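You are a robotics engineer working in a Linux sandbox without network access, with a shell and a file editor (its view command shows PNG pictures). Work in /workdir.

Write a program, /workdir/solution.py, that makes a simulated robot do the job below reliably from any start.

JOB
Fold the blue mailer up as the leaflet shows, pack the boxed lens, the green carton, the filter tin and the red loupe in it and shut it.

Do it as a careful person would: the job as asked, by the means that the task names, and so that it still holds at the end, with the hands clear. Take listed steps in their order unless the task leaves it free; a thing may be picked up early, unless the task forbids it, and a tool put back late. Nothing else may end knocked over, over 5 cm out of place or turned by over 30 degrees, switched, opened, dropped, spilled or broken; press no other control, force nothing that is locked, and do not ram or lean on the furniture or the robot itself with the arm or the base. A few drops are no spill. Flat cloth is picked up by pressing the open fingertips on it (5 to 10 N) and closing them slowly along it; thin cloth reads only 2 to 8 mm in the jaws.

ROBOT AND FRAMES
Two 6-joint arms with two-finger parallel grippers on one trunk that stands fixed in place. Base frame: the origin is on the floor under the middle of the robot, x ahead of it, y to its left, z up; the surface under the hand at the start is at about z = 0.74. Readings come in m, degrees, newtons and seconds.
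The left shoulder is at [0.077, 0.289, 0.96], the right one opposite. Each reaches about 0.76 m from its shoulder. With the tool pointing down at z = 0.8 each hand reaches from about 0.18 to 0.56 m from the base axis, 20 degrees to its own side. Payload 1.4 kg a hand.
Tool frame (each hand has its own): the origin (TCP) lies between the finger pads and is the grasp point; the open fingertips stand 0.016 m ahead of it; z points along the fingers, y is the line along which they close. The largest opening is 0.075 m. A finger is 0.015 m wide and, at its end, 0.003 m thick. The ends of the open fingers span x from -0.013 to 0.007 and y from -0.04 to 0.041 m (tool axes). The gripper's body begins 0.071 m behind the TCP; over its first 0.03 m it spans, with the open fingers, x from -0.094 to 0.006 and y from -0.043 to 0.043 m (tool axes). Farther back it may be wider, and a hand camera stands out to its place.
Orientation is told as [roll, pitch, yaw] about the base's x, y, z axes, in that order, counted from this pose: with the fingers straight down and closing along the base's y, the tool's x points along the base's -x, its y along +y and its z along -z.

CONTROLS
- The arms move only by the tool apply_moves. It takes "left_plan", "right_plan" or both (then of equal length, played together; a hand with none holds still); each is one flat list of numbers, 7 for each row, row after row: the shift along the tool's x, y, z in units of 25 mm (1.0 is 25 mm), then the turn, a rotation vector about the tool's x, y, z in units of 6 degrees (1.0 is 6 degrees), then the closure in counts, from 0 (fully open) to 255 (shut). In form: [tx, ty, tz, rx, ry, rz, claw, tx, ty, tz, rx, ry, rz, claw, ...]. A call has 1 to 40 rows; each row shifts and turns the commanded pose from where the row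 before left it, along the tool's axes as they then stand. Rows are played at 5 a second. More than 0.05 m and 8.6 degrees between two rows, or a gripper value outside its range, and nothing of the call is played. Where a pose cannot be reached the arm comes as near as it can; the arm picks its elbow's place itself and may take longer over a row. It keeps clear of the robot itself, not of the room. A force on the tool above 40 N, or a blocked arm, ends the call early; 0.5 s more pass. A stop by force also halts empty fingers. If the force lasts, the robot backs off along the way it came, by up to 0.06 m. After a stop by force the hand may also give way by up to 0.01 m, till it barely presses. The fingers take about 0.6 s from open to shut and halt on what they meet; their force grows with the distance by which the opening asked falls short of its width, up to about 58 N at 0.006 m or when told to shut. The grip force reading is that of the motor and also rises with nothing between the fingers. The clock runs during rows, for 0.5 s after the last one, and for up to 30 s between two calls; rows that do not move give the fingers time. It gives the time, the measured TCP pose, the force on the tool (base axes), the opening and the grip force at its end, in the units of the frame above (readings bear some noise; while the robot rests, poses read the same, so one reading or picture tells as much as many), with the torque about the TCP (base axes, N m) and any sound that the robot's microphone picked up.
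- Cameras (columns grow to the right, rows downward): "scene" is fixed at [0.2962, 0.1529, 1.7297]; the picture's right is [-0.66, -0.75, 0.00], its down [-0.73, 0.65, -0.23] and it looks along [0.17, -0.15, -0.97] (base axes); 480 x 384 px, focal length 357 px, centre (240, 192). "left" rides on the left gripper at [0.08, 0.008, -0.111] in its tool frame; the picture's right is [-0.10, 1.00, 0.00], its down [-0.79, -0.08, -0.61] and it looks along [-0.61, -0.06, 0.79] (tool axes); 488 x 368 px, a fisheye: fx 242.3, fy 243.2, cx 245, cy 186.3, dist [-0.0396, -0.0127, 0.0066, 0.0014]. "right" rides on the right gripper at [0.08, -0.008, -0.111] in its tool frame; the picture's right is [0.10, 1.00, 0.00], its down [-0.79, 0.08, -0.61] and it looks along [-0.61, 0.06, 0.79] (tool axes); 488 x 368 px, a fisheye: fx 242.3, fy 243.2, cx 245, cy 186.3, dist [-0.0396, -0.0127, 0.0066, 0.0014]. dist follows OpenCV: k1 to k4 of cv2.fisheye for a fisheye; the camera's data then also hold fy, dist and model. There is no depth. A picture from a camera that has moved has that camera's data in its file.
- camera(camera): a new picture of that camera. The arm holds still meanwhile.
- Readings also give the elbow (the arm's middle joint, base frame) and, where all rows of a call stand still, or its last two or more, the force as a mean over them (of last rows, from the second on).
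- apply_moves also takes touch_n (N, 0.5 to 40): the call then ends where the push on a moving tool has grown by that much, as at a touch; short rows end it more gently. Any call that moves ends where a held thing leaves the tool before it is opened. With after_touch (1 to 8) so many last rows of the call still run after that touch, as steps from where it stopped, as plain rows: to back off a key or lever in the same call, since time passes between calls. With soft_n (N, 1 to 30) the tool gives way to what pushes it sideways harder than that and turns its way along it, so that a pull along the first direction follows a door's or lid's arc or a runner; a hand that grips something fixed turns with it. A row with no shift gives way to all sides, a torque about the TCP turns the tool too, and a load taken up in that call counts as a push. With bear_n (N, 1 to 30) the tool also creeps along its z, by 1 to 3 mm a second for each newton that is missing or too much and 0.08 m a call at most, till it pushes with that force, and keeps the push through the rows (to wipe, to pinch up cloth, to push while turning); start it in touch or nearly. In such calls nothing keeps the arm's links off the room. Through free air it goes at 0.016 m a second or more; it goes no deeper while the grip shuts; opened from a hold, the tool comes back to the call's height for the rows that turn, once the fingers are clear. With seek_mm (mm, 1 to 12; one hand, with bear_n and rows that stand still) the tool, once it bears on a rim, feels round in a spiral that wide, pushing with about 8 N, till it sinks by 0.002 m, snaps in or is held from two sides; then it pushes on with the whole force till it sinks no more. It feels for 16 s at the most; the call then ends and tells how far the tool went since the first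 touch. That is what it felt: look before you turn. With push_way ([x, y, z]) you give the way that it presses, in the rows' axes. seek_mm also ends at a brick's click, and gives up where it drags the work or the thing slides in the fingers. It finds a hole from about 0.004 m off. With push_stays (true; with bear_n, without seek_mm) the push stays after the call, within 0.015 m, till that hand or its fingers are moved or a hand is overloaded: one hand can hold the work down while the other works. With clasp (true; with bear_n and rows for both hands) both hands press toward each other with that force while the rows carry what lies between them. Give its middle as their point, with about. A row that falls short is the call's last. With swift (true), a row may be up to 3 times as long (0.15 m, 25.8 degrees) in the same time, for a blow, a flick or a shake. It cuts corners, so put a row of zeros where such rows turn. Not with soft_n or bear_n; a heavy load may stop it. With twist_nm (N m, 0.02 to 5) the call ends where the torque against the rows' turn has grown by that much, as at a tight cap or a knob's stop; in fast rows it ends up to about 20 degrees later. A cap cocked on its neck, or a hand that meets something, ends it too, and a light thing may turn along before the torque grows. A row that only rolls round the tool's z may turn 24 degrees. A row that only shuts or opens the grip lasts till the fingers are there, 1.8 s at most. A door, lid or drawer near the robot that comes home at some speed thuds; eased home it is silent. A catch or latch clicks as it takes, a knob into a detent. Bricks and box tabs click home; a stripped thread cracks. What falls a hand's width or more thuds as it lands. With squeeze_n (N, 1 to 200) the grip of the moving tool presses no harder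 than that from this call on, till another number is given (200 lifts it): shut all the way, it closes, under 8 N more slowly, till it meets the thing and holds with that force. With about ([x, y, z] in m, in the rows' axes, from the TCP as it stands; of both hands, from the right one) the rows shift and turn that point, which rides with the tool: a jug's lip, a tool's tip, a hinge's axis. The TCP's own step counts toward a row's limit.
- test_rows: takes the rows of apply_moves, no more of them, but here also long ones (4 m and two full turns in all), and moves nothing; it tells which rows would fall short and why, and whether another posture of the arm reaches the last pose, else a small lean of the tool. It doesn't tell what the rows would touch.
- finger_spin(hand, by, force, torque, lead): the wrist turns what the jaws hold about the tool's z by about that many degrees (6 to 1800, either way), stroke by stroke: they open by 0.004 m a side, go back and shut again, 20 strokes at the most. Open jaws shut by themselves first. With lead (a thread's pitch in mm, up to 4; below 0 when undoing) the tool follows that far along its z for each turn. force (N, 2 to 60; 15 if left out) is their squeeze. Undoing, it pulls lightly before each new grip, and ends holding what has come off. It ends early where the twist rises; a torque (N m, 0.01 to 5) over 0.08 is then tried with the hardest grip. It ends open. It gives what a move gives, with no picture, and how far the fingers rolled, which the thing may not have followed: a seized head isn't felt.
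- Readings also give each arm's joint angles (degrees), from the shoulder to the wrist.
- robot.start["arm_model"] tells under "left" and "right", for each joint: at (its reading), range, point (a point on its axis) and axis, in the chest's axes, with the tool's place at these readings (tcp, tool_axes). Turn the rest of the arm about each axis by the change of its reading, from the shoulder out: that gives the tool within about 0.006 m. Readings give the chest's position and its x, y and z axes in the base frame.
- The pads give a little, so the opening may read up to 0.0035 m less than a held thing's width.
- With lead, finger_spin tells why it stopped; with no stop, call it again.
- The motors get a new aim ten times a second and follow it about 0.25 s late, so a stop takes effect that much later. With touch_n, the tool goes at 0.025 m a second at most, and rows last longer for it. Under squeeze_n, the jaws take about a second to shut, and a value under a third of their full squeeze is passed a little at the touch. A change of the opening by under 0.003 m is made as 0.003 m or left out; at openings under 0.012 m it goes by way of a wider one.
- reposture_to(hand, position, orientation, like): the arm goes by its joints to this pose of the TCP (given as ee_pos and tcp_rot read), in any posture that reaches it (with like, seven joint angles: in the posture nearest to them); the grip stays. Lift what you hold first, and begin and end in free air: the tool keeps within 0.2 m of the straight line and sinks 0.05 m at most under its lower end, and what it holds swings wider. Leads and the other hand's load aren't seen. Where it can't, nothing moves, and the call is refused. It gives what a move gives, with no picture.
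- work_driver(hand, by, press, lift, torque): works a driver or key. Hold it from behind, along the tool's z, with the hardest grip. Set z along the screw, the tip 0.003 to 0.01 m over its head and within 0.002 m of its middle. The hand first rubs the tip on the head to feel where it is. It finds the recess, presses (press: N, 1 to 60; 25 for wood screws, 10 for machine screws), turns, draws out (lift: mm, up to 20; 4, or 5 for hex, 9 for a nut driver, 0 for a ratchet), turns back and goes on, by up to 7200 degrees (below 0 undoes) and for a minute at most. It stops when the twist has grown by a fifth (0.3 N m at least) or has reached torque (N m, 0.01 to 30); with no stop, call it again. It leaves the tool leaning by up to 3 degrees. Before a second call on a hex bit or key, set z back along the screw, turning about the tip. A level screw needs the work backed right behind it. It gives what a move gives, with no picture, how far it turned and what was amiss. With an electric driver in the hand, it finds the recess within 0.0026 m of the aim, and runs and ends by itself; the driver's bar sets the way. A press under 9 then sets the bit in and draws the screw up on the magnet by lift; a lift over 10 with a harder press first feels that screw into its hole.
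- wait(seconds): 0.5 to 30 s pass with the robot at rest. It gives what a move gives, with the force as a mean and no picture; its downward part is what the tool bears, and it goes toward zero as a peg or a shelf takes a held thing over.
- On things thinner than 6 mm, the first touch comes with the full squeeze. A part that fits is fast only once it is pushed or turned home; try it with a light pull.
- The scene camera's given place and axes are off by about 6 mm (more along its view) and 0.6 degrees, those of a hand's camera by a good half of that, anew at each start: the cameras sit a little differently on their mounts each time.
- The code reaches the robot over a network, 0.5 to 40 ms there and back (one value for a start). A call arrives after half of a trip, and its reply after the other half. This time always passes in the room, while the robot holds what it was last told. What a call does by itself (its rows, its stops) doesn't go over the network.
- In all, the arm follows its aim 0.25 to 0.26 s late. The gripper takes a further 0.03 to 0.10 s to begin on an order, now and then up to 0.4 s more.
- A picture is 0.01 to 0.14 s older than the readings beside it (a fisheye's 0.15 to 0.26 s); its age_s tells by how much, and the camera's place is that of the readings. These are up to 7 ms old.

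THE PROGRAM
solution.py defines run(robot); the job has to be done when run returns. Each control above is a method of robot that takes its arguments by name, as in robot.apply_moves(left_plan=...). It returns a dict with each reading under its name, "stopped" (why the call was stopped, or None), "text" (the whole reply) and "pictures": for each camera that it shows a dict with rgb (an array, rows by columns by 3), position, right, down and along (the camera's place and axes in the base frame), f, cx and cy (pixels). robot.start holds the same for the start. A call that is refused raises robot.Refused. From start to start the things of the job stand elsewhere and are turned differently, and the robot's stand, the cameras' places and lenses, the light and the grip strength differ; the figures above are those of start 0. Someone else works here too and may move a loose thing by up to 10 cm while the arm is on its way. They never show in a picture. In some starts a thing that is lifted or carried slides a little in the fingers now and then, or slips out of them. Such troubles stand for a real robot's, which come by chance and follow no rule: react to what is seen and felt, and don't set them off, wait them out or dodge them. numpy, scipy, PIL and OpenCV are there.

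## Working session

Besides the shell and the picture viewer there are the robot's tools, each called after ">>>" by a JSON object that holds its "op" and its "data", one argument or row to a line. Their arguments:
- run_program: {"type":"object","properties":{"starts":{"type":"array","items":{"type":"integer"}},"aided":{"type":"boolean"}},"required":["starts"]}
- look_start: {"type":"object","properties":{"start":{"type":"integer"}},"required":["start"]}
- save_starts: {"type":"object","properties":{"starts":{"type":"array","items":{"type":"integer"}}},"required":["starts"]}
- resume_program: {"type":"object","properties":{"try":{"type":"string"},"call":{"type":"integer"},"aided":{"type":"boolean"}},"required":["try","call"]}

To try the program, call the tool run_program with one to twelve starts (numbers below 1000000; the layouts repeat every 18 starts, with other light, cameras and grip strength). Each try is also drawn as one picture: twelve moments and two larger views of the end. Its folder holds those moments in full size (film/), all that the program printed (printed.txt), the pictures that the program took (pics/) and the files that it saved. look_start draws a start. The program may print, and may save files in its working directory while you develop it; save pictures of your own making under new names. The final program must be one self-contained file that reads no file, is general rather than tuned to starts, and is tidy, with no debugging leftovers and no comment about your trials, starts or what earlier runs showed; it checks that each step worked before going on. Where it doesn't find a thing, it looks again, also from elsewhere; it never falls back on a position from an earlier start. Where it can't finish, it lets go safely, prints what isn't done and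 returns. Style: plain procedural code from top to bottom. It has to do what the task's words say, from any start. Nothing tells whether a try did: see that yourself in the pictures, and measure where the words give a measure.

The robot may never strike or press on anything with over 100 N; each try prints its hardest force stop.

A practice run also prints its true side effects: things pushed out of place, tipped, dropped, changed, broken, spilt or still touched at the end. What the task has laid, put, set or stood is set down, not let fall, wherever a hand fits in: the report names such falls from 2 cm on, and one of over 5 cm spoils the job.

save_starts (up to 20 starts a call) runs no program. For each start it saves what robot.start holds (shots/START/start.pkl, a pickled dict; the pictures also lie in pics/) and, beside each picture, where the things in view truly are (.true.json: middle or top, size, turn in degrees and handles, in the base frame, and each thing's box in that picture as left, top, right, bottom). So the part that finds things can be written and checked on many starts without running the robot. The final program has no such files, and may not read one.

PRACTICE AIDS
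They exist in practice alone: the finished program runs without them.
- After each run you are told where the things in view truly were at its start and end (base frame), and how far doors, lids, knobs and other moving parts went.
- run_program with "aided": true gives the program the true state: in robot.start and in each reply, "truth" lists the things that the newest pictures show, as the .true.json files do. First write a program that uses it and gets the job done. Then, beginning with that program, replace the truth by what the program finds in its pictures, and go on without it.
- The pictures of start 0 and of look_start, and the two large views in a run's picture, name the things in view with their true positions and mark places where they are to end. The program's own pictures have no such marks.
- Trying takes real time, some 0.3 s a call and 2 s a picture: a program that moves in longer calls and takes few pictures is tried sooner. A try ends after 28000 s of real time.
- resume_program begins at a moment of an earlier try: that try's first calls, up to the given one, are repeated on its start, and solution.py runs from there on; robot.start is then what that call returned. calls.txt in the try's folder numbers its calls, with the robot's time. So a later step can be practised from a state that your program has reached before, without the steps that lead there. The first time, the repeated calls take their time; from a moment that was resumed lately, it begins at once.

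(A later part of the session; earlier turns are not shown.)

```bash
cd /workdir && cat src/c_move.py src/h_job.py
```

```text
# ---------------------------------------------------------------- moving

FRICTION_BAND = np.array([0.25, 0.7, 0.5, 0.45, 0.45, 0.35])    # degrees that a joint trails its command
PLAY = np.array([0, 0, 0, 0.6, 0.6, 0.6])                        # degrees per N m that the readings miss
GIVE = np.degrees(1 / np.array([75, 75, 75, 11, 11, 10])) + PLAY  # degrees per N m in all
MOST_LEAD = 0.108                                                # a command farther ahead counts as blocked
TIP = np.array([0.004, 0, 0.0135])                               # the shut fingertips in the tool frame
PALM = np.array([0.006, 0, -0.071])                               # the palm's edge on the camera's side
SWEEP = np.array([7, 7, 6, 4, 3, 2])                             # mm that the hand moves for a degree of each joint


def read_pose(hand):
    turn = Rotation.from_euler("xyz", world.reply[hand.name + "_tcp_rot"], degrees=True)
    return np.array(world.reply[hand.name + "_ee_pos"]), turn.as_matrix() @ DOWN


def read_joints(hand):
    return solve(hand.arm, *read_pose(hand), np.array(world.reply[hand.name + "_joint angles"])[JOINTS])[0]


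def read_gap(hand):
    return world.reply[hand.name + "_gripper_width"] * 1000


def wrench(force, lever):
    return np.r_[force, np.cross(lever, force)]


def measured_pose(hand):
    q = read_joints(hand)
    _, R, J, _ = chain(hand.arm, q)
    return true_pose(hand, q + PLAY * (J.T @ wrench(world.reply[hand.name + "_force"], R @ TIP)))


def take_over(hand):
    """Go on from where the readings say that the hand is."""
    hand.sent, hand.q = read_pose(hand), read_joints(hand)
    hand.aim, hand.force, hand.trail = true_pose(hand, hand.q), np.zeros(6), np.zeros(6)


def command(hand):
    """Tell the robot the pose that was last sent outright. Rows are only steps, and one that falls short shifts all after it."""
    p, R = hand.sent
    turn, joints = Rotation.from_matrix(R @ DOWN).as_euler("xyz", degrees=True), world.reply[hand.name + "_joint angles"]
    with suppress(world.robot.Refused):
        world.reply = world.robot.reposture_to(hand=hand.name, position=p.tolist(), orientation=turn.tolist(), like=list(map(float, joints)))


def make_hand(name, side):
    arm = read_arm(world.robot.start, name)
    hand = SimpleNamespace(name=name, letter=name[0].upper(), side=side, arm=arm, true=bent_arm(arm, np.zeros(60)), load=None, holds=None,
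                           friction=FRICTION_BAND, level=TABLE + 0.0025)
    hand.gap = read_gap(hand) / 1000
    take_over(hand)
    return hand


def other(hand):
    return world.hands[-hand.side]


def lead(hand, q, force):
    """How far the joint commands have to lie ahead for the hand to press with this force and torque."""
    J = chain(hand.arm, q)[2]
    ahead = GIVE * (J.T @ force)
    return ahead * MOST_LEAD / max(np.linalg.norm(J[:3] @ np.radians(ahead)), MOST_LEAD)


def send(hand, path, **options):
    """Play a path of true TCP poses, each with an opening and the force that the tips are to press with."""
    rows, sources = [], []
    for index, (p, R, gap, force) in enumerate(path):
        q, miss = true_solve(hand, p, R, hand.q)
        if miss > 0.004:
            break
        hand.trail = np.clip(hand.trail + (q - hand.q) / 0.15, -1, 1)
        hand.q, hand.aim, hand.gap, hand.force = q, (p, R), gap, force
        q = q + lead(hand, q, force) + hand.friction * hand.trail
        first, last = hand.sent, chain(hand.arm, np.clip(q, *(hand.arm.range + [0.5, -0.5]).T))[:2]
        count = steps(first, last, 0.045, 8)
        for k in range(1, count + 1):
            (p0, R0), hand.sent = hand.sent, between(first, last, k / count)
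            rows.append([*(R0.T @ (hand.sent[0] - p0) / 0.025), *(np.degrees(rotvec(R0.T @ hand.sent[1])) / 6),
                         np.clip(255 * (1 - gap * 1000 / OPEN), 0, 255)])
            sources.append(index)
    for k in range(0, len(rows), 40):
        plan = [float(value) for row in rows[k:k + 40] for value in row]
        world.reply = world.robot.apply_moves(**{hand.name + "_plan": plan}, **options)
        world.clicks += "click" in world.reply["text"]
        why = world.reply["stopped"]
        if why:                            # a stop makes both arms slack
            partner = other(hand)
            pressing = (*partner.aim, partner.gap, partner.force)
            take_over(hand)
            take_over(partner)
            row = re.search(r"row (\d+).*held thing left", why)
            if row and not hand.load:      # card that gives way between the fingers reads as a thing that left them
                if pressing[3].any():
                    glide(partner, pressing)
                return send(hand, path[sources[min(k + int(row[1]) - 1, len(rows) - 1)]:], **options)
            raise Trouble(f"the {hand.name} arm was stopped: {why}")
        if "out of reach" in world.reply["text"]:
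            take_over(hand)
            command(hand)
            raise Trouble(f"the {hand.name} arm fell short of a pose")
    if miss > 0.004:
        raise Trouble(f"a pose is out of the {hand.name} arm's reach")


def glide(hand, *marks, step=6, **options):
    """Move in straight lines through the marks, by this many mm a row."""
    path, last = [], (*hand.aim, hand.gap, hand.force)
    for mark in marks:
        count = max(steps(last, mark, step / 1000, 5), int(np.linalg.norm(mark[3] - last[3]) / 3) + 1)
        for share in np.arange(1, count + 1) / count:
            path.append((*between(last, mark, share), *(a + (b - a) * share for a, b in zip(last[2:], mark[2:]))))
        last = mark
    send(hand, path, **options)


def follow(hand, *marks, most=8):
    """Lead the fingertips through the marks. Where they lag, push harder, by up to this many N."""
    extra = np.zeros(3)
    for p, R, gap, force in marks:
        for _ in range(3):
            glide(hand, (p, R, gap, force + wrench(extra, R @ TIP)))
            place, axes = measured_pose(hand)
            lag, J = p + R @ TIP - place - axes @ TIP, chain(hand.arm, hand.q)[2][:3]
            extra = extra + 0.8 * np.linalg.solve(J * np.radians(GIVE) @ J.T, lag)
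            extra *= most / max(np.linalg.norm(extra), most)
            if np.linalg.norm(lag) < 0.004:
                break
        D.fine and note(hand, f'  lag {np.linalg.norm(lag) * 1e3:.0f} x{np.round(box_frame(hand)[1].T @ extra)}', -1)


def obstacles(hand, but=None):
    """What the hand has to keep clear of: the other arm, and points on the card and the things."""
    partner = other(hand)
    points = [item_points(name) for name in world.items if name not in (but, hand.load and hand.load.name)]
    points.append(card_points(world.box) if world.box else np.zeros((1, 3)))
    return arm_balls(partner, partner.q, partner.gap), cKDTree(np.vstack(points))


def clearance(hand, q, gap, around, floor=TABLE + 0.03):
    """The least distance of the arm from the other arm, the trunk, the table, the leaflet, the card and the things."""
    balls = arm_balls(hand, q, gap)
    return min(ball_gap(balls, around[0]) - 0.01, trunk_gap(hand, q), (balls[:, 2] - balls[:, 3]).min() - floor,
               (np.maximum(world.far + 0.03 + 0.25 * (balls[:, 2] - TABLE) - balls[:, 0], np.abs(balls[:, 1]) - 0.35) - balls[:, 3]).min(),
               (around[1].query(balls[:, :3])[0] - balls[:, 3]).min())


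def ease(hand, marks, around=None):
    """How well the arm can take these poses: its least room (mm) or twice its least joint margin (degrees)."""
    q, rooms = None, []
    for p, R, gap, force in marks:
        q, miss = true_solve(hand, p, R, q)
        if miss > 0.001:
            return -100
        rooms += [2 * joint_margin(hand.arm, q), 1000 * trunk_gap(hand, q + lead(hand, q, force))]
        rooms += [1000 * clearance(hand, q, gap, around, 0)] if around else []
    return min(rooms)


def joint_line(a, b):
    return np.linspace(a, b, int(np.abs((b - a) / [3, 3, 3, 5, 5, 7]).max()) + 2)[1:]


def find_way(hand, goal, gap, margin):
    """The shortest clear way to these joint angles that leads over some postures scattered round the direct one."""
    around, chance, count = obstacles(hand), np.random.default_rng(0), 400
    ends = [(q, clearance(hand, q, gap, around) - 0.003) for q in (hand.q, goal)]

    def clear(q):
        wanted = min(margin, *(room + np.abs(q - end).max() * margin / 38 for end, room in ends))
        return clearance(hand, q, gap, around) > wanted

    if all(map(clear, joint_line(hand.q, goal))):
        return joint_line(hand.q, goal)
    scatter = chance.normal(size=(count, 6)) * np.linspace(10, 130, count)[:, None] / SWEEP
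    nodes = np.clip(hand.q + chance.random((count, 1)) * (goal - hand.q) + scatter, *(hand.arm.range + [5, -5]).T)
    raised = [solve(hand.arm, p + height * Z, R, q)[0] for q, (p, R, _, _) in ((q, chain(hand.arm, q)) for q, _ in ends)
              for height in (0.04, 0.08, 0.13, 0.18, 0.24)]
    nodes = np.array([hand.q, *filter(clear, [*raised, *nodes]), goal])
    costs = cdist(nodes * SWEEP, nodes * SWEEP) + 20
    costs[-1, -1] = 0
    queue, ways = [(0, 0, 0, None)], {}
    for _ in range(4000):
        if not queue:
            break
        _, cost, node, before = heapq.heappop(queue)
        leg = [] if before is None or node in ways else list(joint_line(nodes[before], nodes[node]))
        if node not in ways and all(map(clear, leg[::3] + leg[1::3] + leg[2::3])):
            ways[node] = ways.get(before, []) + leg
            if node == len(nodes) - 1:
                return ways[node]
            for after in set(range(len(nodes))) - set(ways):
                heapq.heappush(queue, (cost + costs[node, after] + 1.5 * costs[after, -1], cost + costs[node, after], after, node))
    if margin > 0.01:
        return find_way(hand, goal, gap, 0.008)
    raise Trouble(f"no clear way for the {hand.name} arm")


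def travel(hand, mark):
    """Move to the mark by the joints, by a detour if the direct way is not clear."""
    goal, miss = true_solve(hand, *mark[:2])
    if miss > 0.002:
        raise Trouble(f"a pose is out of the {hand.name} arm's reach")
    way = find_way(hand, goal, OPEN / 1000 if hand.load else max(hand.gap, mark[2]), 0.025)
    send(hand, [(*true_pose(hand, q), *mark[2:]) for q in way[:-1]] + [mark, mark])
    if np.linalg.norm(read_pose(hand)[0] - chain(hand.arm, hand.q)[0]) > 0.005:
        before = np.linalg.norm(read_pose(hand)[0] - chain(hand.arm, hand.q)[0])
        command(hand)
        log('TIP resync', hand.name, round(before * 1e3), round(np.linalg.norm(read_pose(hand)[0] - chain(hand.arm, hand.q)[0]) * 1e3))


def tool_axes(yaw, pitch, roll):
    return rot(Z, yaw) @ rot(Y, roll) @ rot(X, pitch) @ np.array([[0, -1, 0], [-1, 0, 0], [0, 0, -1]])


def own_frame(hand, x=0.0, y=0.0, heading=0.0):
    """A hand's frame on the table: u to its own side, v away from the robot, z up."""
    return np.array([x, y, hand.level]), rot(Z, heading) @ np.c_[hand.side * Y, X, Z]


def box_frame(hand):
    """The hand's frame in the middle of the mailer's base, along its edges."""
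    return own_frame(hand, world.box["x"], world.box["y"], wrap(world.box["yaw"], 90))


def mark(hand, place, tool, gap=0, finger=0, force=(0, 0, 0), frame=None, at=TIP):
    """Fingertip place (mm), tool angles (yaw, pitch, roll), opening (mm) and force (N) in the hand's frame.

    At no yaw the fingers' fins point along v and they close along u. Pitch leans the hand toward the robot,
    roll to its own side. The place is that of the outer fingertip (finger 1), the inner one (-1) or their middle.
    """
    origin, axes = frame or box_frame(hand)
    R = tool_axes(*tool)
    p = np.array(place) / 1000 - R @ (TIP - Y * finger * gap / 2000)
    R = axes @ R @ np.diag([1, -hand.side, 1])
    return origin + axes @ p, R, gap / 1000, wrench(axes @ force, R @ at)


def fingertip(hand, finger=0, frame=None):
    """Where the fingertip is, in mm in the hand's frame."""
    origin, axes = frame or box_frame(hand)
    p, R = measured_pose(hand)
    return axes.T @ (p + R @ (TIP + Y * hand.side * finger * read_gap(hand) / 2000) - origin) * 1000


def shifted(hand, shift=(0, 0, 0), gap=None):
    """The hand's present aim, shifted by these mm in its frame and with no force."""
    gap = hand.gap if gap is None else gap / 1000
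    return hand.aim[0] + box_frame(hand)[1] @ shift / 1000, hand.aim[1], gap, np.zeros(6)


def rest(hand):
    if np.linalg.norm(hand.aim[0] - hand.rest[0]) > 0.001:
        travel(hand, (*hand.rest, hand.gap, np.zeros(6)))


def withdraw():
    """After a trouble: let go of the card, draw both hands back along their fingers and bring them to rest."""
    hands = sorted(world.hands.values(), key=lambda hand: -np.linalg.norm(hand.aim[0] - hand.rest[0]))
    for hand in hands:
        hand.holds, hand.load = None, hand.load if read_gap(hand) > 25 else None
        with suppress(Trouble):
            if not hand.load:
                glide(hand, *[shifted(hand, gap=min(read_gap(hand) + 18, OPEN))] * 3, squeeze_n=200)
            if hand.aim[0][2] < hand.rest[0][2] - 0.02:
                glide(hand, (hand.aim[0] - 0.03 * hand.aim[1][:, 2] + 0.04 * Z, *shifted(hand)[1:]), step=10)
    for hand in hands * 2:
        with suppress(Trouble):
            rest(hand)
# ---------------------------------------------------------------- the job

def recover():
    """Bring the hands to rest, stand a thing that is still held back on the table, and look at the mailer anew."""
    withdraw()
    for hand in world.hands.values():
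        if hand.load:
            with suppress(Trouble):
                put_down(hand, hand.load.frame, hand.load.pitch)
                rest(hand)
    if world.box:
        with suppress(Trouble):
            observe(**{panel: 10 for panel in ("back", "outerL", "outerR") if 10 < world.box[panel] < 87})


def attempt(what, tries, step):
    """Do a step again till it passes its checks. Tells whether it did."""
    for count in range(tries):
        world.troubled = count > 0
        try:
            step()
            return True
        except Trouble as trouble:
            print(f"Trying to {what}: {trouble}.")
            failed(trouble)
            recover()
    return False


def lid_hand():
    """The hand on the lid's side of the mailer."""
    return world.hands[1 if abs(wrap(world.box["yaw"])) < 90 else -1]


def in_the_middle(step, *arguments):
    """Do a step once the mailer, if it has crept away, is back in its place."""
    turn_mailer(world.hands[1])
    step(*arguments)


def list_steps():
    """Each step of the job: what it is, how often it may be tried, and the function that does it."""
    left, right = world.hands.values()
    steps = [("measure the arms", 2, measure_robot)]
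    steps += [(f"find the {name}", 2, partial(find_item, name)) for name in ITEMS]
    steps += [(f"clear the {name} away", 6, partial(clear_away, name)) for name in ITEMS]
    steps += [("slide the mailer into place", 2, station_mailer),
              ("crease the front wall", 3, lambda: start_front_wall(other(lid_hand()))),
              ("fold the tuck flap", 3, lambda: fold_tuck(lid_hand())),
              ("fold the back wall", 3, lambda: fold_back_wall(lid_hand())),
              ("fold the front wall", 3, lambda: fold_front_wall(other(lid_hand()))),
              ("turn the mailer", 4, lambda: turn_mailer(lid_hand()))]
    for hand in (right, left):
        steps += [(f"fold the {hand.name} back ear", 3, partial(in_the_middle, fold_back_ear, hand)),
                  (f"fold the {hand.name} front ear", 3, partial(in_the_middle, fold_front_ear, hand)),
                  (f"crease the {hand.name} side", 3, partial(in_the_middle, crease_side, hand)),
                  (f"lock the {hand.name} side", 3, partial(in_the_middle, close_side, hand))]
    steps += [("fold the lid's wings", 3, partial(in_the_middle, fold_wings)),
              ("straighten the mailer", 3, partial(turn_mailer, left))]
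    steps += [(f"pack the {name}", 6, partial(pack, name)) for name in ITEMS]
    return steps + [("shut the lid", 8, partial(shut_lid, right))]


def run(robot):
    vars(world).update(robot=robot, reply=robot.start, box={}, items={}, packed=[], far=0.6, scene_error=np.zeros(6), clicks=0)
    world.hands = {1: make_hand("left", 1), -1: make_hand("right", -1)}
    steps = list_steps()
    while steps and attempt(*steps[0]):
        steps.pop(0)
    print("Not done: " + ", ".join(step[0] for step in steps) + "." if steps else "The mailer is folded, packed and shut.")
```

```bash
cd /workdir && cat src/d_see.py src/d_spot.py
```

```text
# ---------------------------------------------------------------- seeing

def look(name):
    """A new picture, with its camera's true place."""
    picture = world.robot.camera(camera=name)["pictures"][name]
    R = Rotation.from_matrix(np.c_[picture["right"], picture["down"], picture["along"]]).as_matrix()
    view = SimpleNamespace(
        R=R, t=np.array(picture["position"]), dist=picture.get("dist") if name != "scene" else None,
        focal=np.array([picture["f"], picture.get("fy", picture["f"])]), centre=np.array([picture["cx"], picture["cy"]]),
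        rgb=cv2.GaussianBlur(np.float32(picture["rgb"]), (0, 0), 0.6))
    hand = next((hand for hand in world.hands.values() if hand.name == name), None)
    if hand:
        p, R = read_pose(hand)
        view.q, view.mount = read_joints(hand), (R.T @ view.R, R.T @ (view.t - p))
        view.R, view.t = hand_camera(hand, view)
    else:
        view.R, view.t = nudged(view, world.scene_error)
    balls = [blocking_balls(arm, read_joints(arm), read_gap(arm) / 1000) for arm in world.hands.values()]
    view.free = free_pixels(view, np.vstack(balls))
    view.blue = blueness(view.rgb)
    view.votes = blue_votes(view)
    return view


def hand_camera(hand, view):
    p, R = true_pose(hand, view.q)
    return R @ hand.true.mount_turn @ view.mount[0], p + R @ (view.mount[1] + hand.true.mount_shift)


def nudged(view, error):
    """The camera's axes and place after a small turn (degrees) and shift (mm)."""
    return from_rotvec(np.radians(error[:3])) @ view.R, view.t + error[3:] / 1000


def blocking_balls(hand, q, gap):
    joints = chain(hand.true, q)[3]
    return np.vstack([arm_balls(hand, q, gap), beads(joints[1], joints[2], 0.055, 6)]) + [0, 0, 0, 0.004]


def free_pixels(view, balls):
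    """1 where the picture is not hidden by these balls, else 0."""
    free = np.zeros(view.rgb.shape[:2], np.float32)
    free[4:-4, 4:-4] = 1
    if view.dist is not None:
        free *= np.linalg.norm(np.dstack(np.indices(free.shape))[..., ::-1] - view.centre, axis=2) < 235
    depths = (balls[:, :3] - view.t) @ view.R[:, 2]
    for ball, depth in zip(balls, depths):
        if depth > 0.06:
            radius = view.focal[0] * ball[3] / (depth if view.dist is None else np.linalg.norm(ball[:3] - view.t))
            cv2.circle(free, np.int32(project(view, ball[:3])), int(radius + 1.5), 0, -1)
    return free


def project(view, points, pose=None):
    R, t = pose or (view.R, view.t)
    local = (points - t) @ R
    if view.dist is None:
        return view.centre + view.focal * local[..., :2] / local[..., 2:]
    aside = np.linalg.norm(local[..., :2], axis=-1, keepdims=True) + 1e-9
    angle = np.minimum(np.arctan2(aside, local[..., 2:]), 1.6)
    return view.centre + view.focal * local[..., :2] / aside * angle * np.polyval([*view.dist[::-1], 1], angle ** 2)


def sample(image, pixels, outside=np.nan):
    """The image's values at these pixels."""
    if image.ndim == 3:
        return np.stack([sample(image[..., k], pixels, outside) for k in range(image.shape[2])], -1)
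    return map_coordinates(image, [pixels[..., 1], pixels[..., 0]], order=1, cval=outside)


def descend(errors, x, spread, rounds, scale=np.inf):
    """Least squares with a prior round zero; errors beyond the scale count less. Gives the fit and its covariance."""
    for _ in range(rounds):
        r = errors(x)
        J = np.column_stack([(errors(x + step) - r) / step.sum() for step in np.diag(spread) / 100])
        weighted = J.T / (1 + (r / scale) ** 2)
        covariance = np.linalg.inv(weighted @ J + np.diag(spread ** -2.0))
        x = x - covariance @ (weighted @ r + x / spread ** 2)
    return x, covariance


def paint(shape, loops):
    """A picture of the filled loops."""
    image = np.zeros(shape[:2], np.uint8)
    for loop in loops:
        cv2.fillPoly(image, [np.int32(loop * 16)], 255, cv2.LINE_AA, 4)
    return np.float32(image) / 255


def card_rims(box, eye):
    """For each panel, points round the face that is turned to the eye."""
    return [PANELS[name].rim @ R.T + t + 0.0015 * R[:, 2] * np.tanh(300 * (eye - t) @ R[:, 2])
            for name, (R, t) in panel_poses(box).items()]


def card_loops(view, box, pose=None):
    """The panels' outlines in the picture."""
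    pose = pose or (view.R, view.t)
    return [project(view, rim, pose) for rim in card_rims(box, pose[1])]


def find_edges(view, pixels, normals, reach):
    """How far out along its normal the blue card ends at each pixel; nan where no such edge is seen."""
    offsets = np.arange(-reach - 2.5, reach + 2.6, 0.5)
    lines = pixels[:, None] + offsets[:, None] * normals[:, None]
    blue, colour = sample(view.blue, lines), sample(view.rgb, lines)
    light = colour.mean(2)
    fall = np.nan_to_num(blue[:, :-10] - blue[:, 10:]) * (light[:, 10:] > np.maximum(0.9 * light[:, :-10], 40))
    first = (fall * np.exp(-(offsets[5:-5] / reach) ** 2 / 3)).argmax(1)
    across = np.take_along_axis(colour, (first[:, None] + np.arange(11))[..., None], 1)
    change = across[:, -1] - across[:, 0]
    outer = np.einsum("nsc,nc->ns", across - across[:, :1], change) / ((change ** 2).sum(1)[:, None] + 1e-6)
    found = offsets[first] + 0.5 * ((1 - np.clip(outer, 0, 1)).sum(1) - 0.5)
    return np.where(fall[np.arange(len(first)), first] > 0.06, found, np.nan)


def fit_outline(view, scene, spread, reaches):
    """Fit the card's outline to the picture. scene(x) gives the mailer and the camera's pose for the unknowns x.

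    Gives x, its covariance, and the count and the share of the outline's points that then lie on an edge.
    """
    x = np.zeros(len(spread))
    for reach in reaches:
        loops = card_loops(view, *scene(x))
        pixels, card = np.vstack(loops), paint(view.rgb.shape, loops)
        normals = np.vstack([np.roll(loop, 1, 0) - np.roll(loop, -1, 0) for loop in loops]) @ [[0, 1], [-1, 0]]
        normals /= np.linalg.norm(normals, axis=1)[:, None] + 1e-9
        sides = [np.max([sample(card, pixels + way * far * normals, 1) for far in (2, 3.5, 5)], 0) > 0.3 for way in (1, -1)]
        normals[sides[0]] *= -1
        outline = np.flatnonzero((sides[0] != sides[1]) & (sample(view.free, pixels, 0) > 0.9))
        found = find_edges(view, pixels[outline], normals[outline], reach)
        used, found = outline[np.isfinite(found)], found[np.isfinite(found)]
        noise = max(reach / 4, 0.6)

        def errors(x):
            return (((np.vstack(card_loops(view, *scene(x))) - pixels)[used] * normals[used]).sum(1) - found) / noise

        x, covariance = descend(errors, x, spread, 3, 1)
    hits = (np.abs(errors(x)) * noise < 1).sum()
    return x, covariance, hits, hits / max(len(outline), 1)


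def table_grid(pitch):
    """Points all over the table's top, as rows along x and columns along y."""
    xs, ys = np.meshgrid(np.arange(0.05, 0.9, pitch), np.arange(-0.7, 0.65, pitch), indexing="ij")
    return np.dstack([xs, ys, np.full_like(xs, TABLE)])


def in_sight(view, points):
    return (sample(view.free, project(view, points), 0) > 0.9) & ((points - view.t) @ view.R[:, 2] > 0.03)


def table_colour(view):
    points = table_grid(0.02)[12:28, 11:58]
    pixels = project(view, points[in_sight(view, points)])
    pixels = pixels[sample(view.blue, pixels) < 0.11]
    return np.median(sample(view.rgb, pixels), 0) if len(pixels) > 10 else np.full(3, view.rgb.mean())


def blueness(rgb):
    return (rgb[..., 2] - rgb[..., 0]) / (rgb.sum(-1) + 30)


def blue_votes(view):
    """For each pixel 1 if it is as blue as the card, -1 if it is not, and 0 if it is hidden."""
    return np.clip((view.blue - blueness(table_colour(view))) / 0.08 - 1, -1, 1) * view.free


def search_mailer(view, box):
    """The place and turn at which a mailer that is folded like this one best covers the blue in the picture."""
    pitch, half = 0.005, 64
    grid = table_grid(pitch)
    votes, best = np.pad(sample(view.votes, project(view, grid), 0), half), (-np.inf,)
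    for yaw in range(-180, 180, 4):
        rims = card_rims(dict(box, x=0.4, y=0, yaw=yaw), view.t)
        shadows = [view.t + (rim - view.t) * (view.t[2] - TABLE) / (view.t[2] - rim[:, 2:]) for rim in rims]
        shape = paint((2 * half + 1,) * 2, [(shadow[:, 1::-1] - [0, 0.4]) / pitch + half for shadow in shadows])
        scores = cv2.matchTemplate(np.float32(votes), shape, cv2.TM_CCORR)
        best = max(best, (scores.max(), *grid.reshape(-1, 3)[scores.argmax(), :2], yaw))
    return dict(box, x=best[1], y=best[2], yaw=best[3])


def cover(view, box):
    """How many blue pixels this mailer covers, less the others that it covers."""
    return (paint(view.votes.shape, card_loops(view, box)) * view.votes).sum()


def scan_mailer(view, box, spreads):
    """Try the unknowns one by one for the values at which the mailer best covers the blue."""
    box, first = dict(box), box

    def score(name, change):
        return cover(view, dict(box, **{name: first.get(name, 0) + change * spreads[name]})) - 6 * change ** 2

    for name in [*spreads] * 2:
        box[name] = first.get(name, 0) + spreads[name] * max(np.linspace(-3, 3, 19), key=lambda change: score(name, change))
    return box


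def fit_mailer(view, box, loose, shift=8):
    """The mailer as the picture shows it, and the share of its outline that fits.

    loose gives the spread of the fold angles that may have changed, shift that of the place in mm.
    """
    spreads = dict(x=shift / 1000, y=shift / 1000, yaw=shift / 2, **loose)
    box = scan_mailer(view, box, spreads)

    def scene(x):
        return dict(box, **{name: box[name] + change for name, change in zip(spreads, x)}), (view.R, view.t)

    x, _, hits, share = fit_outline(view, scene, np.array([*spreads.values()], float), (5, 3, 2, 2))
    return scene(x)[0], share if hits > 40 else 0


def observe(far=False, **loose):
    """Take the mailer's place, and these fold angles, from a new picture. With far, it may lie anywhere on the table."""
    view = look("scene")
    box, share = (world.box, 0) if far else fit_mailer(view, world.box, loose)
    if share < 0.6:
        elsewhere = fit_mailer(view, search_mailer(view, world.box), loose)
        if far or cover(view, elsewhere[0]) > max(1.15 * cover(view, box), 0):
            box, share = elsewhere
    seen(box, share, [])
    demand(share > 0.2, "the mailer is not to be seen")
    world.box = box
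    return view


def confirm(panel, unfolded, **loose):
    """Observe the mailer, and make sure that this panel does not still stand at its former angle."""
    view = observe(**loose)
    former = dict(world.box, **{panel: unfolded})
    change = np.subtract(*(paint(view.votes.shape, card_loops(view, box)) for box in (former, world.box)))
    change *= cv2.erode(np.uint8(np.abs(change) > 0.5), np.ones((3, 3))) * view.free
    log('TIP confirm', panel, round((change * view.votes).sum()), round(np.abs(change).sum()))
    if (change * view.votes).sum() > 15 + 0.3 * np.abs(change).sum():
        world.box = former
        raise Trouble("the picture shows that the card is not folded")


def find_leaflet(view):
    """How far away the leaflet's foot is, to judge by the nearest of its blue drawings."""
    grid = table_grid(0.005)
    card = cv2.dilate(paint(view.rgb.shape, card_loops(view, world.box)), np.ones((7, 7)))
    blue = sample(view.votes - card, project(view, grid), 0) > 0.3
    blue = cv2.erode(np.uint8(blue & (np.abs(grid[..., 1]) < 0.3) & (grid[..., 0] > 0.58)), np.ones((5, 7)))
    return grid[blue > 0, 0].min() - 0.04 if blue.any() else 0.6
# ---------------------------------------------------------------- seeing the things

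FINE = 0.0005       # m to a pixel in the drawings of the things


def tints(colours):
    """Colours (multiples of the table's) in a form that is zero for the table and cares little about shade."""
    logs = np.log((np.float32(colours) + 0.15) / 1.15)
    light = logs.mean(-1, keepdims=True)
    return logs - light + 0.65 * np.maximum(light, 0.3 * light)


def tinted(view, points):
    """The tints at these points, but zero where they are hidden or show the card."""
    card = cv2.dilate(paint(view.rgb.shape, card_loops(view, world.box)), np.ones((7, 7))) * np.clip(view.votes + 0.7, 0, 1)
    pixels = project(view, points)
    shown = in_sight(view, points) * (1 - sample(card, pixels, 0))
    return tints(sample(view.rgb, pixels, 0) / table_colour(view)) * shown[..., None]


def draw_item(item, yaw, eye, blur):
    """The thing's tints on the plane of its top, as seen from this eye over its foot, and how much each spot counts."""
    picture, covers, height = np.ones((201, 201, 3), np.float32), [], item.size[2] / 1000
    for points, colour in item.layers:
        points = points @ rot(Z, yaw).T
        flat = eye + (points - eye) * (eye[2] - height) / (eye[2] - points[:, 2:])
        covers.append(paint(picture.shape, [cv2.convexHull(np.float32(flat[:, 1::-1] / FINE + 100))[:, 0]]))
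        picture += covers[-1][..., None] * (np.float32(colour) - picture)
    near = np.minimum(8 * cv2.GaussianBlur(covers[1], (0, 0), 8), 1)
    return tints(cv2.GaussianBlur(picture, (0, 0), blur / FINE)), near * (1 - 0.6 * (covers[0] - covers[1]).clip(0))


def match_item(view, name, middle, reach, coarse, yaws):
    """The best fit of the thing within this reach of the middle: how much of its looks is there, its x, y and yaw."""
    item, best = ITEMS[name], (-np.inf,)
    half, pitch, eye = 100 // coarse, FINE * coarse, view.t - [*middle, TABLE]
    xs, ys = (at + pitch * np.arange(-int(far / pitch) - half, int(far / pitch) + half + 1) for at, far in zip(middle, reach))
    grid = np.dstack([*np.meshgrid(xs, ys, indexing="ij"), np.full((len(xs), len(ys)), TABLE + item.size[2] / 1000)])
    seen = cv2.GaussianBlur(tinted(view, grid), (0, 0), 0.0012 / pitch)
    blur = np.hypot(0.0012, 0.85 * np.linalg.norm(eye) / view.focal[0])
    for yaw in [0] if item.round else yaws:
        drawn, weight = (a[::coarse, ::coarse] for a in draw_item(item, yaw, eye, blur))
        drawn -= np.average(drawn.mean(2), weights=weight)
        common, power, shade = (cv2.matchTemplate(a, b.copy(), cv2.TM_CCORR) for a, b in (
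            (seen, drawn * weight[..., None]), ((seen ** 2).sum(2), weight), (seen.sum(2), weight)))
        strength = common / ((drawn ** 2).sum(2) * weight).sum()
        fits = common * np.abs(strength) / (power - shade ** 2 / (3 * weight.sum()) + 1e-3)
        fits *= np.minimum(np.minimum(np.abs(strength) / 0.8, 1), 1.6 / np.maximum(strength, 1))
        best = max(best, (fits.max(), *grid[half:-half, half:-half].reshape(-1, 3)[fits.argmax(), :2], yaw))
    return best


def spot_item(view, name, middle=None, reach=None):
    """Where the picture shows the thing, by default anywhere on the table: how well, and its x, y and yaw."""
    if middle is None:
        return max(spot_item(view, name, (world.far - 0.235, y), (0.255, 0.135)) for y in (-0.41, -0.14, 0.13, 0.4))
    fit = match_item(view, name, middle, reach, 4, range(0, 360, 10))
    for far, coarse, turns in ((0.01, 2, range(-12, 13, 4)), (0.003, 1, range(-3, 4))):
        fit = match_item(view, name, fit[1:3], (far, far), coarse, [fit[3] + turn for turn in turns])
    return fit[0], fit[1:]
```

```bash
cd /workdir && cat src/e_start.py src/e_tpush.py src/g_pack.py
```

```text
# ---------------------------------------------------------------- measuring the arms

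def choose_rest(hand, view):
    """A waiting pose in which the arm leaves the scene camera a view of the work."""
    work = np.array([(x, y, TABLE) for x in np.linspace(0.2, 0.6, 5) for y in np.linspace(-0.27, 0.27, 7)])
    poses = []
    for out in range(15, 76, 15):
        frame = own_frame(hand, 0.06, 0.3 * hand.side, out * hand.side)
        pose = mark(hand, (0, 250, 170), (0, 10, 0), frame=frame)[:2]
        free = sample(free_pixels(view, blocking_balls(hand, true_solve(hand, *pose)[0], 0)), project(view, work), 0)
        poses.append((free.sum() - out / 15, pose))
    hand.rest = max(poses, key=lambda pose: pose[0])[1]


def survey_poses(hand, count):
    """Poses all over the work place from which the hand's camera sees the flat mailer, in a short order."""
    chance, around, poses = np.random.default_rng(1), obstacles(hand), []
    middle = card_points(world.box).mean(0)
    for _ in range(3000):
        place = chance.uniform((-80, 290, 55), (220, 500, 150))
        tool = chance.uniform((-30, -15, -30), (110, 50, 50))
        pose = mark(hand, place, tool, OPEN, frame=own_frame(hand))
        toward = pose[1].T @ (middle - pose[0]) - [0.08, 0, -0.111]
        if len(poses) < count and toward @ [-0.61, 0, 0.79] > 0.65 * np.linalg.norm(toward):
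            q, miss = true_solve(hand, *pose[:2])
            if miss < 1e-4 and joint_margin(hand.arm, q) > 8 and clearance(hand, q, OPEN / 1000, around) > 0.025:
                poses.append((q, pose))
    q, order = hand.q, []
    while poses:
        q, pose = poses.pop(np.argmin([np.linalg.norm((q - pose[0]) * SWEEP) for pose in poses]))
        order.append(pose)
    return order


def fit_camera(view, spread, reaches):
    """How far the camera is off, to judge by the flat mailer's outline."""
    return fit_outline(view, lambda x: (world.box, nudged(view, x)), np.repeat(spread, 3), reaches)


def survey(hand):
    """Pictures of the flat mailer from many poses, each with the camera's pose that it shows."""
    views, lags = [], [FRICTION_BAND] * 6
    for pose in survey_poses(hand, 20):
        travel(hand, pose)
        glide(hand, pose)
        view = look(hand.name)
        lags.append((solve(hand.arm, *hand.sent, hand.q)[0] - view.q) * hand.trail)
        error, covariance, hits, share = fit_camera(view, (3.0, 10.0), (30, 30, 20, 12, 8, 5, 3, 3))
        log('view', hits, round(share, 2), error)
        if hits > 60 and share > 0.6:
            view.shown = nudged(view, error)
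            view.weight = np.linalg.cholesky(np.linalg.inv(covariance + np.diag(np.repeat([0.15, 0.6], 3) ** 2))).T
            views.append(view)
    hand.friction = np.mean(lags, 0)
    rest(hand)
    return views


def calibrate(views):
    """Fit both arms and the mailer's place to the surveys."""
    origin = np.array([world.box["x"], world.box["y"], 0])

    def errors(x):
        turn, shift, rows = rot(Z, x[2]), np.r_[x[:2], 0], []
        for hand, terms in zip(world.hands.values(), x[3:].reshape(2, -1)):
            hand.true = bent_arm(hand.arm, terms)
            for view in views[hand.name]:
                R, t = hand_camera(hand, view)
                off = np.r_[np.degrees(rotvec(turn @ view.shown[0] @ R.T)), (turn @ (view.shown[1] - origin) + origin + shift - t) * 1000]
                rows.append(view.weight @ off)
        return np.concatenate(rows)

    spread = np.r_[0.012, 0.012, 1, BEND_SPREAD, BEND_SPREAD]
    x = descend(errors, descend(errors, 0 * spread, spread, 2)[0], spread, 2, 2.5)[0]
    misfit = np.median(np.abs(errors(x)))
    log('TIP cal', round(misfit, 2), [len(v) for v in views.values()], x[:3], x[3:9].round(1), x[63:69].round(1))
    for name, change in zip(("x", "y", "yaw"), x):
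        world.box[name] += change
    for hand in world.hands.values():
        hand.aim = true_pose(hand, hand.q)
    return misfit


def feel_level(hand):
    """Touch the flat card in a few places to learn at what height the fingertips meet the table."""
    spots = [R @ PANELS[name].rim.mean(0) + t for name, (R, t) in panel_poses(world.box).items() if "top" not in name]
    spots.sort(key=lambda spot: np.hypot(spot[0] - 0.39, spot[1] - 0.06 * hand.side))
    around, heights = obstacles(hand), []
    for spot, tool in zip(spots, itertools.cycle([(0, 15, 35), (40, 35, 0), (0, 15, 10)])):
        frame = own_frame(hand, *spot[:2])
        high, low = (mark(hand, (0, 0, z), tool, force=(0, 0, -load), frame=frame) for z, load in ((35, 0), (2, 5)))
        if len(heights) < 3 and min(ease(hand, [high], around), ease(hand, [low]) - 15) > 15:
            travel(hand, high)
            glide(hand, (*low[:3], high[3]), low)
            heights.append(fingertip(hand, 0, frame)[2] - 3.5)
            glide(hand, high, step=12)
    hand.level += np.median(heights or [0]) / 1000
    log('TIP level', np.round(heights, 1), hand.friction.round(2))
    rest(hand)


def measure_robot():
    """Find the flat mailer, and use its known outline to measure the arms and the cameras."""
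    view = look("scene")
    for hand in world.hands.values():
        choose_rest(hand, view)
        rest(hand)
    view = look("scene")
    world.box, share = fit_mailer(view, search_mailer(view, dict.fromkeys(PANELS, 0)), {})
    world.far = find_leaflet(view)
    calibrate({hand.name: survey(hand) for hand in world.hands.values()})
    set_gauge()
    world.scene_error, _, hits, share = fit_camera(look("scene"), (0.6, 6.0), (8, 5, 3, 2))
    log('TIP scene', world.scene_error.round(1), hits, round(share, 2))
    for hand in world.hands.values():
        feel_level(hand)
# ---------------------------------------------------------------- sliding the flat mailer into place
# Places on the table are complex numbers here: x + iy.

FRICTION_CENTRE, FRICTION_RADIUS = 0.045j, 0.135
CORNERS = np.array([(side * x + 1j * y) / 1000 for side in (1, -1)
                    for x, y in ((70, 283), (131, 209), (218, 55), (218, -55), (135, -112), (90, -117))])


def make_pushes():
    """Pushes on the edges, in the mailer's frame: the fingertip's way, and the shift and turn that the mailer makes."""
    edges = [(0, 283, -90), (45, 283, -90), (78, 252, 180), (108, 216.5, -108), (131, 188, 180), (145, 82, 180), (195, 55, -90),
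             (215, 0, 180), (195, -55, 90), (145, -82, 180), (75, -117, 90), (35, -117, 90)]
    edges += [(-x, y, 180 - inward) for x, y, inward in edges if x]
    ways, shifts, turns = [], [], []
    for (x, y, inward), aside, length in itertools.product(edges, (-20, 0, 20), (0.015, 0.03, 0.05, 0.08, 0.12, 0.17, 0.23)):
        normal, force = np.exp(1j * np.radians([inward, inward + aside]))
        place = (x + 1j * y) / 1000
        moment = (np.conj(place - FRICTION_CENTRE) * force).imag + 1e-6
        pole = FRICTION_CENTRE + 1j * force * FRICTION_RADIUS ** 2 / moment
        spins = np.exp(1j * np.linspace(0, np.sign(moment) * length / abs(place - pole), 9))
        ways.append([place - 0.018 * normal, *(pole + (place - 0.003 * normal - pole) * spins)])
        shifts.append(pole - pole * spins[-1])
        turns.append(spins[-1])
    return np.array(ways), np.array(shifts), np.array(turns)


def off_station(place, spin):
    """How far the mailer is from lying with its lid to the left or right, in units of what is allowed."""
    x = np.clip(0.39, world.far - 0.36, world.far - 0.24)
    goals = ((x - 0.02j, np.exp(-0.18j)), (x + 0.02j, -np.exp(0.18j)))
    return np.min([np.hypot(np.abs(place - goal) / 0.018, np.angle(spin / facing) / 0.09) for goal, facing in goals], 0)


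def plan_pushes():
    """First pushes of the best series that bring the mailer to its station: each is its number and the fingertip's way."""
    ways, shifts, turns = make_pushes()
    place, spin = np.array([world.box["x"] + 1j * world.box["y"]]), np.exp(1j * np.radians([world.box["yaw"]]))
    start, things = place + spin * ways, np.array([x + 1j * y for x, y, _ in world.items.values()])
    far = max(world.far, (place + spin * CORNERS).real.max() + 0.005)
    spent, first, found = np.zeros(1), None, []
    for _ in range(5):
        tips = place[:, None, None] + spin[:, None, None] * ways[:, ::3]
        place, spin = (place[:, None] + spin[:, None] * shifts).ravel(), np.outer(spin, turns).ravel()
        spent = (spent[:, None] + 1 + 5 * np.abs(ways[:, -1] - ways[:, 1])).ravel()
        first = np.arange(len(ways)) if first is None else np.repeat(first, len(ways))
        tips, corners = tips.reshape(len(place), -1), place[:, None] + spin[:, None] * CORNERS
        reach = np.min([np.abs(tips - 0.06 - 0.3j * side).max(1) for side in (1, -1)], 0)
        allowed = (reach < 0.56) & (tips.real.min(1) > max(world.far - 0.42, 0.2)) & (tips.real.max(1) < world.far - 0.02)
        allowed &= (corners.real.min(1) > 0.15) & (corners.real.max(1) < far)
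        allowed &= (place + spin * FRICTION_CENTRE).real > world.far - 0.38
        for thing in things:
            allowed &= np.abs(np.c_[tips, corners] - thing).min(1) > 0.05
        off = off_station(place, spin)
        best = np.argsort(np.where(allowed, spent + off, np.inf))[:min(allowed.sum(), 400)]
        place, spin, spent, first = place[best], spin[best], spent[best], first[best]
        found += zip(spent + 2 * np.maximum(off[best], 0.4), first)
    return [(index, start[index]) for index in dict.fromkeys(index for _, index in sorted(found))]


def push_along(way):
    """Move the shut fingertips along this way on the table. Tells whether an arm could do so."""
    options = []
    for hand in world.hands.values():
        around = obstacles(hand)
        bearing = np.degrees(np.angle(way.mean() - 0.06 - 0.3j * hand.side))
        for turn, pitch in itertools.product((0, 45, -45, 90, -90), (20, 30, 42)):
            marks = [mark(hand, (0, 0, z), (0, pitch, 0), force=(0, 0, -load), frame=own_frame(hand, tip.real, tip.imag, bearing + turn))
                     for tip, z, load in [(way[0], 50, 0), *((tip, 0, 2.5) for tip in way)]]
            raised = [(p + 0.03 * Z, *others) for p, *others in marks[1::3]]
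            options.append((min(ease(hand, raised, around), ease(hand, marks[1::4]) - 5, 22) - abs(turn) / 20 - abs(pitch - 25) / 10, hand, marks))
    room, hand, marks = max(options, key=lambda option: option[0])
    if room < 10:
        return False
    travel(hand, marks[0])
    glide(hand, *marks[1:], step=10)
    for _ in range(2):
        lag = (marks[-1][0] - measured_pose(hand)[0]) * [1, 1, 0]
        if np.linalg.norm(lag) > 0.003:
            glide(hand, (hand.aim[0] + lag, *marks[-1][1:]))
        log('TIP lag', np.round(lag * 1000, 1), np.round(fingertip(hand)[2], 1))
    glide(hand, shifted(hand, (0, 0, 50)), step=15)
    note(hand, 'pushed')
    rest(hand)
    return True


def station_mailer():
    """Push the flat mailer to where both arms can fold it. A push that did not help is not tried again."""
    tried, best = set(), np.inf
    for _ in range(20):
        off = off_station(world.box["x"] + 1j * world.box["y"], np.exp(1j * np.radians(world.box["yaw"])))
        log('TIP off', round(off, 1), *(round(world.box[k], 3) for k in ('x', 'y', 'yaw')))
        if off < 1:
            return
        if off < best - 0.5:
            tried, best = set(), off
        try:
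            for number, way in [push for push in plan_pushes() if push[0] not in tried][:30]:
                tried.add(number)
                if push_along(way):
                    break
        except Trouble as trouble:
            print(f"Pushing the mailer: {trouble}.")
            failed(trouble)
            withdraw()
        observe(far=True)
    raise Trouble("the mailer does not come into place")
# ---------------------------------------------------------------- packing and shutting

def look_over(x, y):
    """A picture of this spot from a hand that is brought over it, or None if no hand gets there."""
    options = []
    for hand in world.hands.values():
        around = obstacles(hand)
        for heading, pitch in itertools.product(range(-90, 91, 30), (0, 20)):
            pose = mark(hand, (0, -60, 110 + pitch), (0, pitch, 0), OPEN, frame=own_frame(hand, x, y, heading))
            options.append((min(ease(hand, [pose], around), 40) + 60 * min(hand.side * y, 0) - abs(heading) / 30, hand, pose))
    room, hand, pose = max(options, key=lambda option: option[0])
    if room > 10:
        with suppress(Trouble):
            rest(other(hand))
            travel(hand, pose)
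            return look(hand.name)


def find_item(name):
    """Look for a thing from above, and if that fails with the hands, from one spot after the other."""
    score, place = spot_item(look("scene"), name)
    spots = [(world.far - back, y) for back in (0.34, 0.12) for y in (-0.41, -0.14, 0.13, 0.38)]
    last = world.items.pop(name, place)[:2]
    spots = [last, place[:2], *sorted(spots, key=lambda spot: np.hypot(*np.subtract(spot, last)))]
    for spot in spots:
        found(name, score, place)
        if score > 0.6:
            break
        view = look_over(*spot)
        if view:
            score, place = spot_item(view, name, spot, (0.15, 0.15))
    if score <= 0.6:
        raise Trouble(f"the {name} is not to be seen")
    world.items[name] = place


def grasp_mark(hand, frame, pitch, gap, back=0, up=0, roll=0):
    """The hand on a thing that stands at the frame's origin, or drawn back and up from there (mm)."""
    return mark(hand, (0, -2 - back, 7 + up), (0, pitch, roll), gap, frame=frame)


def way_in(hand, frame, pitch, gap):
    """Marks down to a thing. From the first, the hand's camera looks at it as steeply as the arm's reach allows."""
    lean = max(pitch, 0) * np.interp(np.hypot(frame[0][0] - 0.06, frame[0][1] - 0.3 * hand.side), (0.46, 0.58), (0.5, 1))
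    back = 10 if pitch >= 0 else -5
    return [grasp_mark(hand, frame, min(lean, pitch), gap, back, 50 + lean), grasp_mark(hand, frame, pitch, gap, back, 25),
            grasp_mark(hand, frame, pitch, gap)]


def grasps(name, pitches, turns):
    """Ways to take a thing, the easiest first: (ease, hand, heading, pitch). At no turn it is taken by its ends."""
    x, y, yaw = world.items[name]
    headings = range(-160, 181, 20) if ITEMS[name].round else [yaw + 90 + turn for turn in turns]
    found = []
    for hand in world.hands.values():
        around = obstacles(hand, name)
        for heading, pitch in itertools.product(headings, pitches):
            room = ease(hand, way_in(hand, own_frame(hand, x, y, heading), pitch, OPEN), around)
            found.append((min(room, 50) + 30 * min(hand.side * y, 0) - abs(pitch) / 10, hand, heading, pitch))
    return sorted(found, key=lambda grasp: -grasp[0])


def check_grip(hand):
    if read_gap(hand) < 25 and not D.dry:
        raise Trouble(f"the {hand.load.name} has slipped out of the fingers")


def pick(hand, name, heading, pitch):
    """Look at a thing from close by, take it and lift it."""
    item, (x, y, yaw) = ITEMS[name], world.items[name]
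    rest(other(hand))
    travel(hand, way_in(hand, own_frame(hand, x, y, heading), pitch, OPEN)[0])
    score, place = spot_item(look(hand.name), name, (x, y), (0.03, 0.03))
    found(name, score, place, 'close')
    if D.dry: score, place = 1, (x, y, yaw)
    turn = 0 if item.round else wrap(place[2] - yaw, 180)
    if score < 0.55 or np.hypot(place[0] - x, place[1] - y) > 0.02 or abs(turn) > 15:
        raise Trouble(f"the {name} is no longer where it was")
    frame = own_frame(hand, *place[:2], heading + turn)
    glide(hand, *way_in(hand, frame, pitch, OPEN)[1:])
    if fingertip(hand, 0, frame)[2] > 15:
        raise Trouble(f"the fingers do not get down beside the {name}")
    glide(hand, *[grasp_mark(hand, frame, pitch, 0)] * 8, squeeze_n=8)
    note(hand, 'grip')
    width = item.size[0] if abs(wrap(heading - yaw - 90, 180)) < 45 else item.size[1]
    if not width - 6 < read_gap(hand) < width + 2.5 and not D.dry:
        raise Trouble(f"the fingers have not caught the {name} squarely")
    hand.load = SimpleNamespace(name=name, frame=frame, pitch=pitch)
    glide(hand, grasp_mark(hand, frame, pitch, 0, 0, 10), grasp_mark(hand, frame, pitch, 0, 10 * np.sign(pitch), 50), step=10)
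    note(hand, 'lifted')
    check_grip(hand)


def put_down(hand, frame, pitch):
    """Stand the load on the table."""
    travel(hand, way_in(hand, frame, pitch, 0)[0])
    glide(hand, *way_in(hand, frame, pitch, 0)[1:])
    check_grip(hand)
    hand.load, marks = None, way_in(hand, frame, pitch, OPEN)
    glide(hand, *[marks[-1]] * 3, *marks[-2::-1], squeeze_n=200)


def lower_into_mailer(hand):
    name, box = hand.load.name, world.box
    item = ITEMS[name]
    origin = np.array([box["x"], box["y"], 0]) + rot(Z, box["yaw"]) @ [-item.place[0], item.place[1], 0] / 1000
    frame = own_frame(hand, *origin[:2], box["yaw"] + 90)
    way = ((50, 105, 0), (50, 45, 0), (30, 15, 0), (5, 7, 0)) if item.place[1] > 0 else ((10, 105, 8), (9, 33, 8), (6, 15, 3), (4, 5, 0))
    roll = -7 * np.sign(hand.side * item.place[0])       # away from the wall and the wing

    def marks(gap):
        return [grasp_mark(hand, frame, item.pitch + lean, gap, back, up, roll) for back, up, lean in (*way, (0, 3, 0))]

    travel(hand, marks(0)[0])
    check_grip(hand)
    glide(hand, *marks(0)[1:])
    note(hand, 'set')
    check_grip(hand)
    if fingertip(hand)[2] > 24:
        raise Trouble(f"the {name} does not get down into the mailer")
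    gap, hand.load = item.size[0] + 6, None
    world.packed.append(name)
    del world.items[name]
    glide(hand, *[marks(gap)[-1]] * 4, *marks(gap)[-2::-1], squeeze_n=200)
    note(hand, 'out')
    rest(hand)


def park(name):
    """Stand a thing at the side of the table, turned so that it can be packed from there."""
    item, plans = ITEMS[name], []
    for room, hand, heading, pitch in grasps(name, (0, 15, 30, 45, 55, -15, -30), (0, 90, 180, 270))[:3]:
        turn = 0 if item.round else wrap(heading - world.items[name][2] - 90, 180)
        around = obstacles(hand, name)
        for x, facing, flip in itertools.product((0.39, 0.45, 0.51, 0.57), range(-60, 61, 30), (1, -1)):
            put, take = (own_frame(hand, x, 0.4 * hand.side, facing + extra) for extra in (turn * flip, 0))
            rooms = [ease(hand, way_in(hand, frame, lean, OPEN), around) for frame, lean in ((put, pitch), (take, item.pitch))]
            plans.append((min(room, *rooms) + min(*rooms, 70) / 4, hand, heading, pitch, put, facing))
    _, hand, heading, pitch, put, facing = max(plans, key=lambda plan: plan[0])
    log('TIP', 'park', name, _, hand.name, heading, pitch, put[0], facing)
    pick(hand, name, heading, pitch)
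    put_down(hand, put, pitch)
    world.items[name] = (*put[0][:2], facing + 90)
    rest(hand)


def clear_away(name):
    """Take a thing out of the work place, if it stands there."""
    if world.troubled:
        find_item(name)
    place = world.items[name][:2]
    if abs(place[1]) < 0.34 or cKDTree(card_points(world.box)[:, :2]).query(place)[0] < 0.07:
        park(name)


def pack(name):
    if name in world.packed:
        return
    if world.troubled:
        find_item(name)
    if grasps(name, [ITEMS[name].pitch], (0, 180))[0][0] < 8:
        park(name)
    room, hand, heading, pitch = grasps(name, [ITEMS[name].pitch], (0, 180))[0]
    log('TIP', name, room, hand.name, heading, pitch)
    pick(hand, name, heading, pitch)
    lower_into_mailer(hand)
    observe()


def astride(hand, lid, tuck, lean, gap, on_lid=3.3, on_tuck=2):
    """One fingertip on the lid and one on the tuck flap, to both sides of their crease."""
    (along, out), (down, front) = (np.array([polar(1, angle + 90), polar(1, angle)]) for angle in (lid, lid + tuck))
    back = np.linalg.solve(np.c_[along, down], 2 * (out - front) - polar(gap, lean))[0]
    v, z = 59 + (115 - back) * along + 2 * out
    return mark(hand, (0, v, z), (90, 35, -lean), gap, 1, (0, *(-on_lid * out - on_tuck * front)))


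def over_lid(hand, v, z, lean, gap=70, load=0):
    return mark(hand, (0, v, z), (90, 35, -lean), gap, 1, (0, 0, -load))


def lid_angle(hand):
    """How far the lid is down, as the hand's camera shows it from the side."""
    travel(hand, mark(hand, (150, -20, 115), (90, 20, 0), OPEN))
    view = look(hand.name)
    covers = {lid: cover(view, dict(world.box, lid=lid, tuck=100 if lid > 60 else 80)) for lid in range(1, 92, 3)}
    world.box["lid"] = max(covers, key=covers.get)
    log('TIP lid', world.box["lid"], [round(covers[k]) for k in (1, 46, 61, 70, 79, 85, 91)], state())
    return world.box["lid"]


def lead_lid_down(hand):
    """Lead the lid down with one finger while the other keeps the tuck flap in."""
    stages = [(0, 105, 0, 42, 0, 2), (15, 110, 3, 40), (30, 114, 6, 38), (45, 117, 12, 38), (58, 120, 20, 38), (67, 120, 25, 38), (75, 118, 28, 38)]
    marks = [astride(hand, *stage) for stage in stages if stage[0] > world.box["lid"] - 15]
    p, R, gap, _ = marks[0]
    travel(hand, (p + 0.052 * Z + [0.009, 0, 0], R, gap + 0.006, np.zeros(6)))
    glide(hand, (p + 0.015 * Z + [0.009, 0, 0], R, gap + 0.006, np.zeros(6)))
    glide(hand, marks[0])
    for pose in marks[1:]:
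        follow(hand, pose, most=2); note(hand, 'astride', 1)
    glide(hand, over_lid(hand, -18, 80, 10, 55, 4))


def shut_lid(hand):
    """Press the lid home and hold it there till the crease has set. Only friction keeps it shut, so see that it stays."""
    if world.troubled and lid_angle(hand) > 80:
        return rest(hand)
    if world.box["lid"] < 60:
        lead_lid_down(hand)
    else:
        travel(hand, over_lid(hand, -18, 125, -5))
    glide(hand, over_lid(hand, -22, 70, -5, load=4))
    glide(hand, over_lid(hand, -24, 60, -5, load=5), over_lid(hand, -24, 60, -5, load=10)); note(hand, 'pressed', 1)
    demand(50 < fingertip(hand, 1)[2] < 63, "the finger does not come to rest on a shut lid")
    world.box.update(lid=91, tuck=95)
    for _ in range(2):
        world.robot.wait(seconds=30)
    for z, load in ((60, 5), (60, 2), (61, 0), (64, 0), (110, 0)):
        glide(hand, over_lid(hand, -24, z, -5, load=load)); note(hand, 'off', 1)
    world.robot.wait(seconds=10)
    demand(lid_angle(hand) > 80, "the lid has sprung up")
    rest(hand)
```

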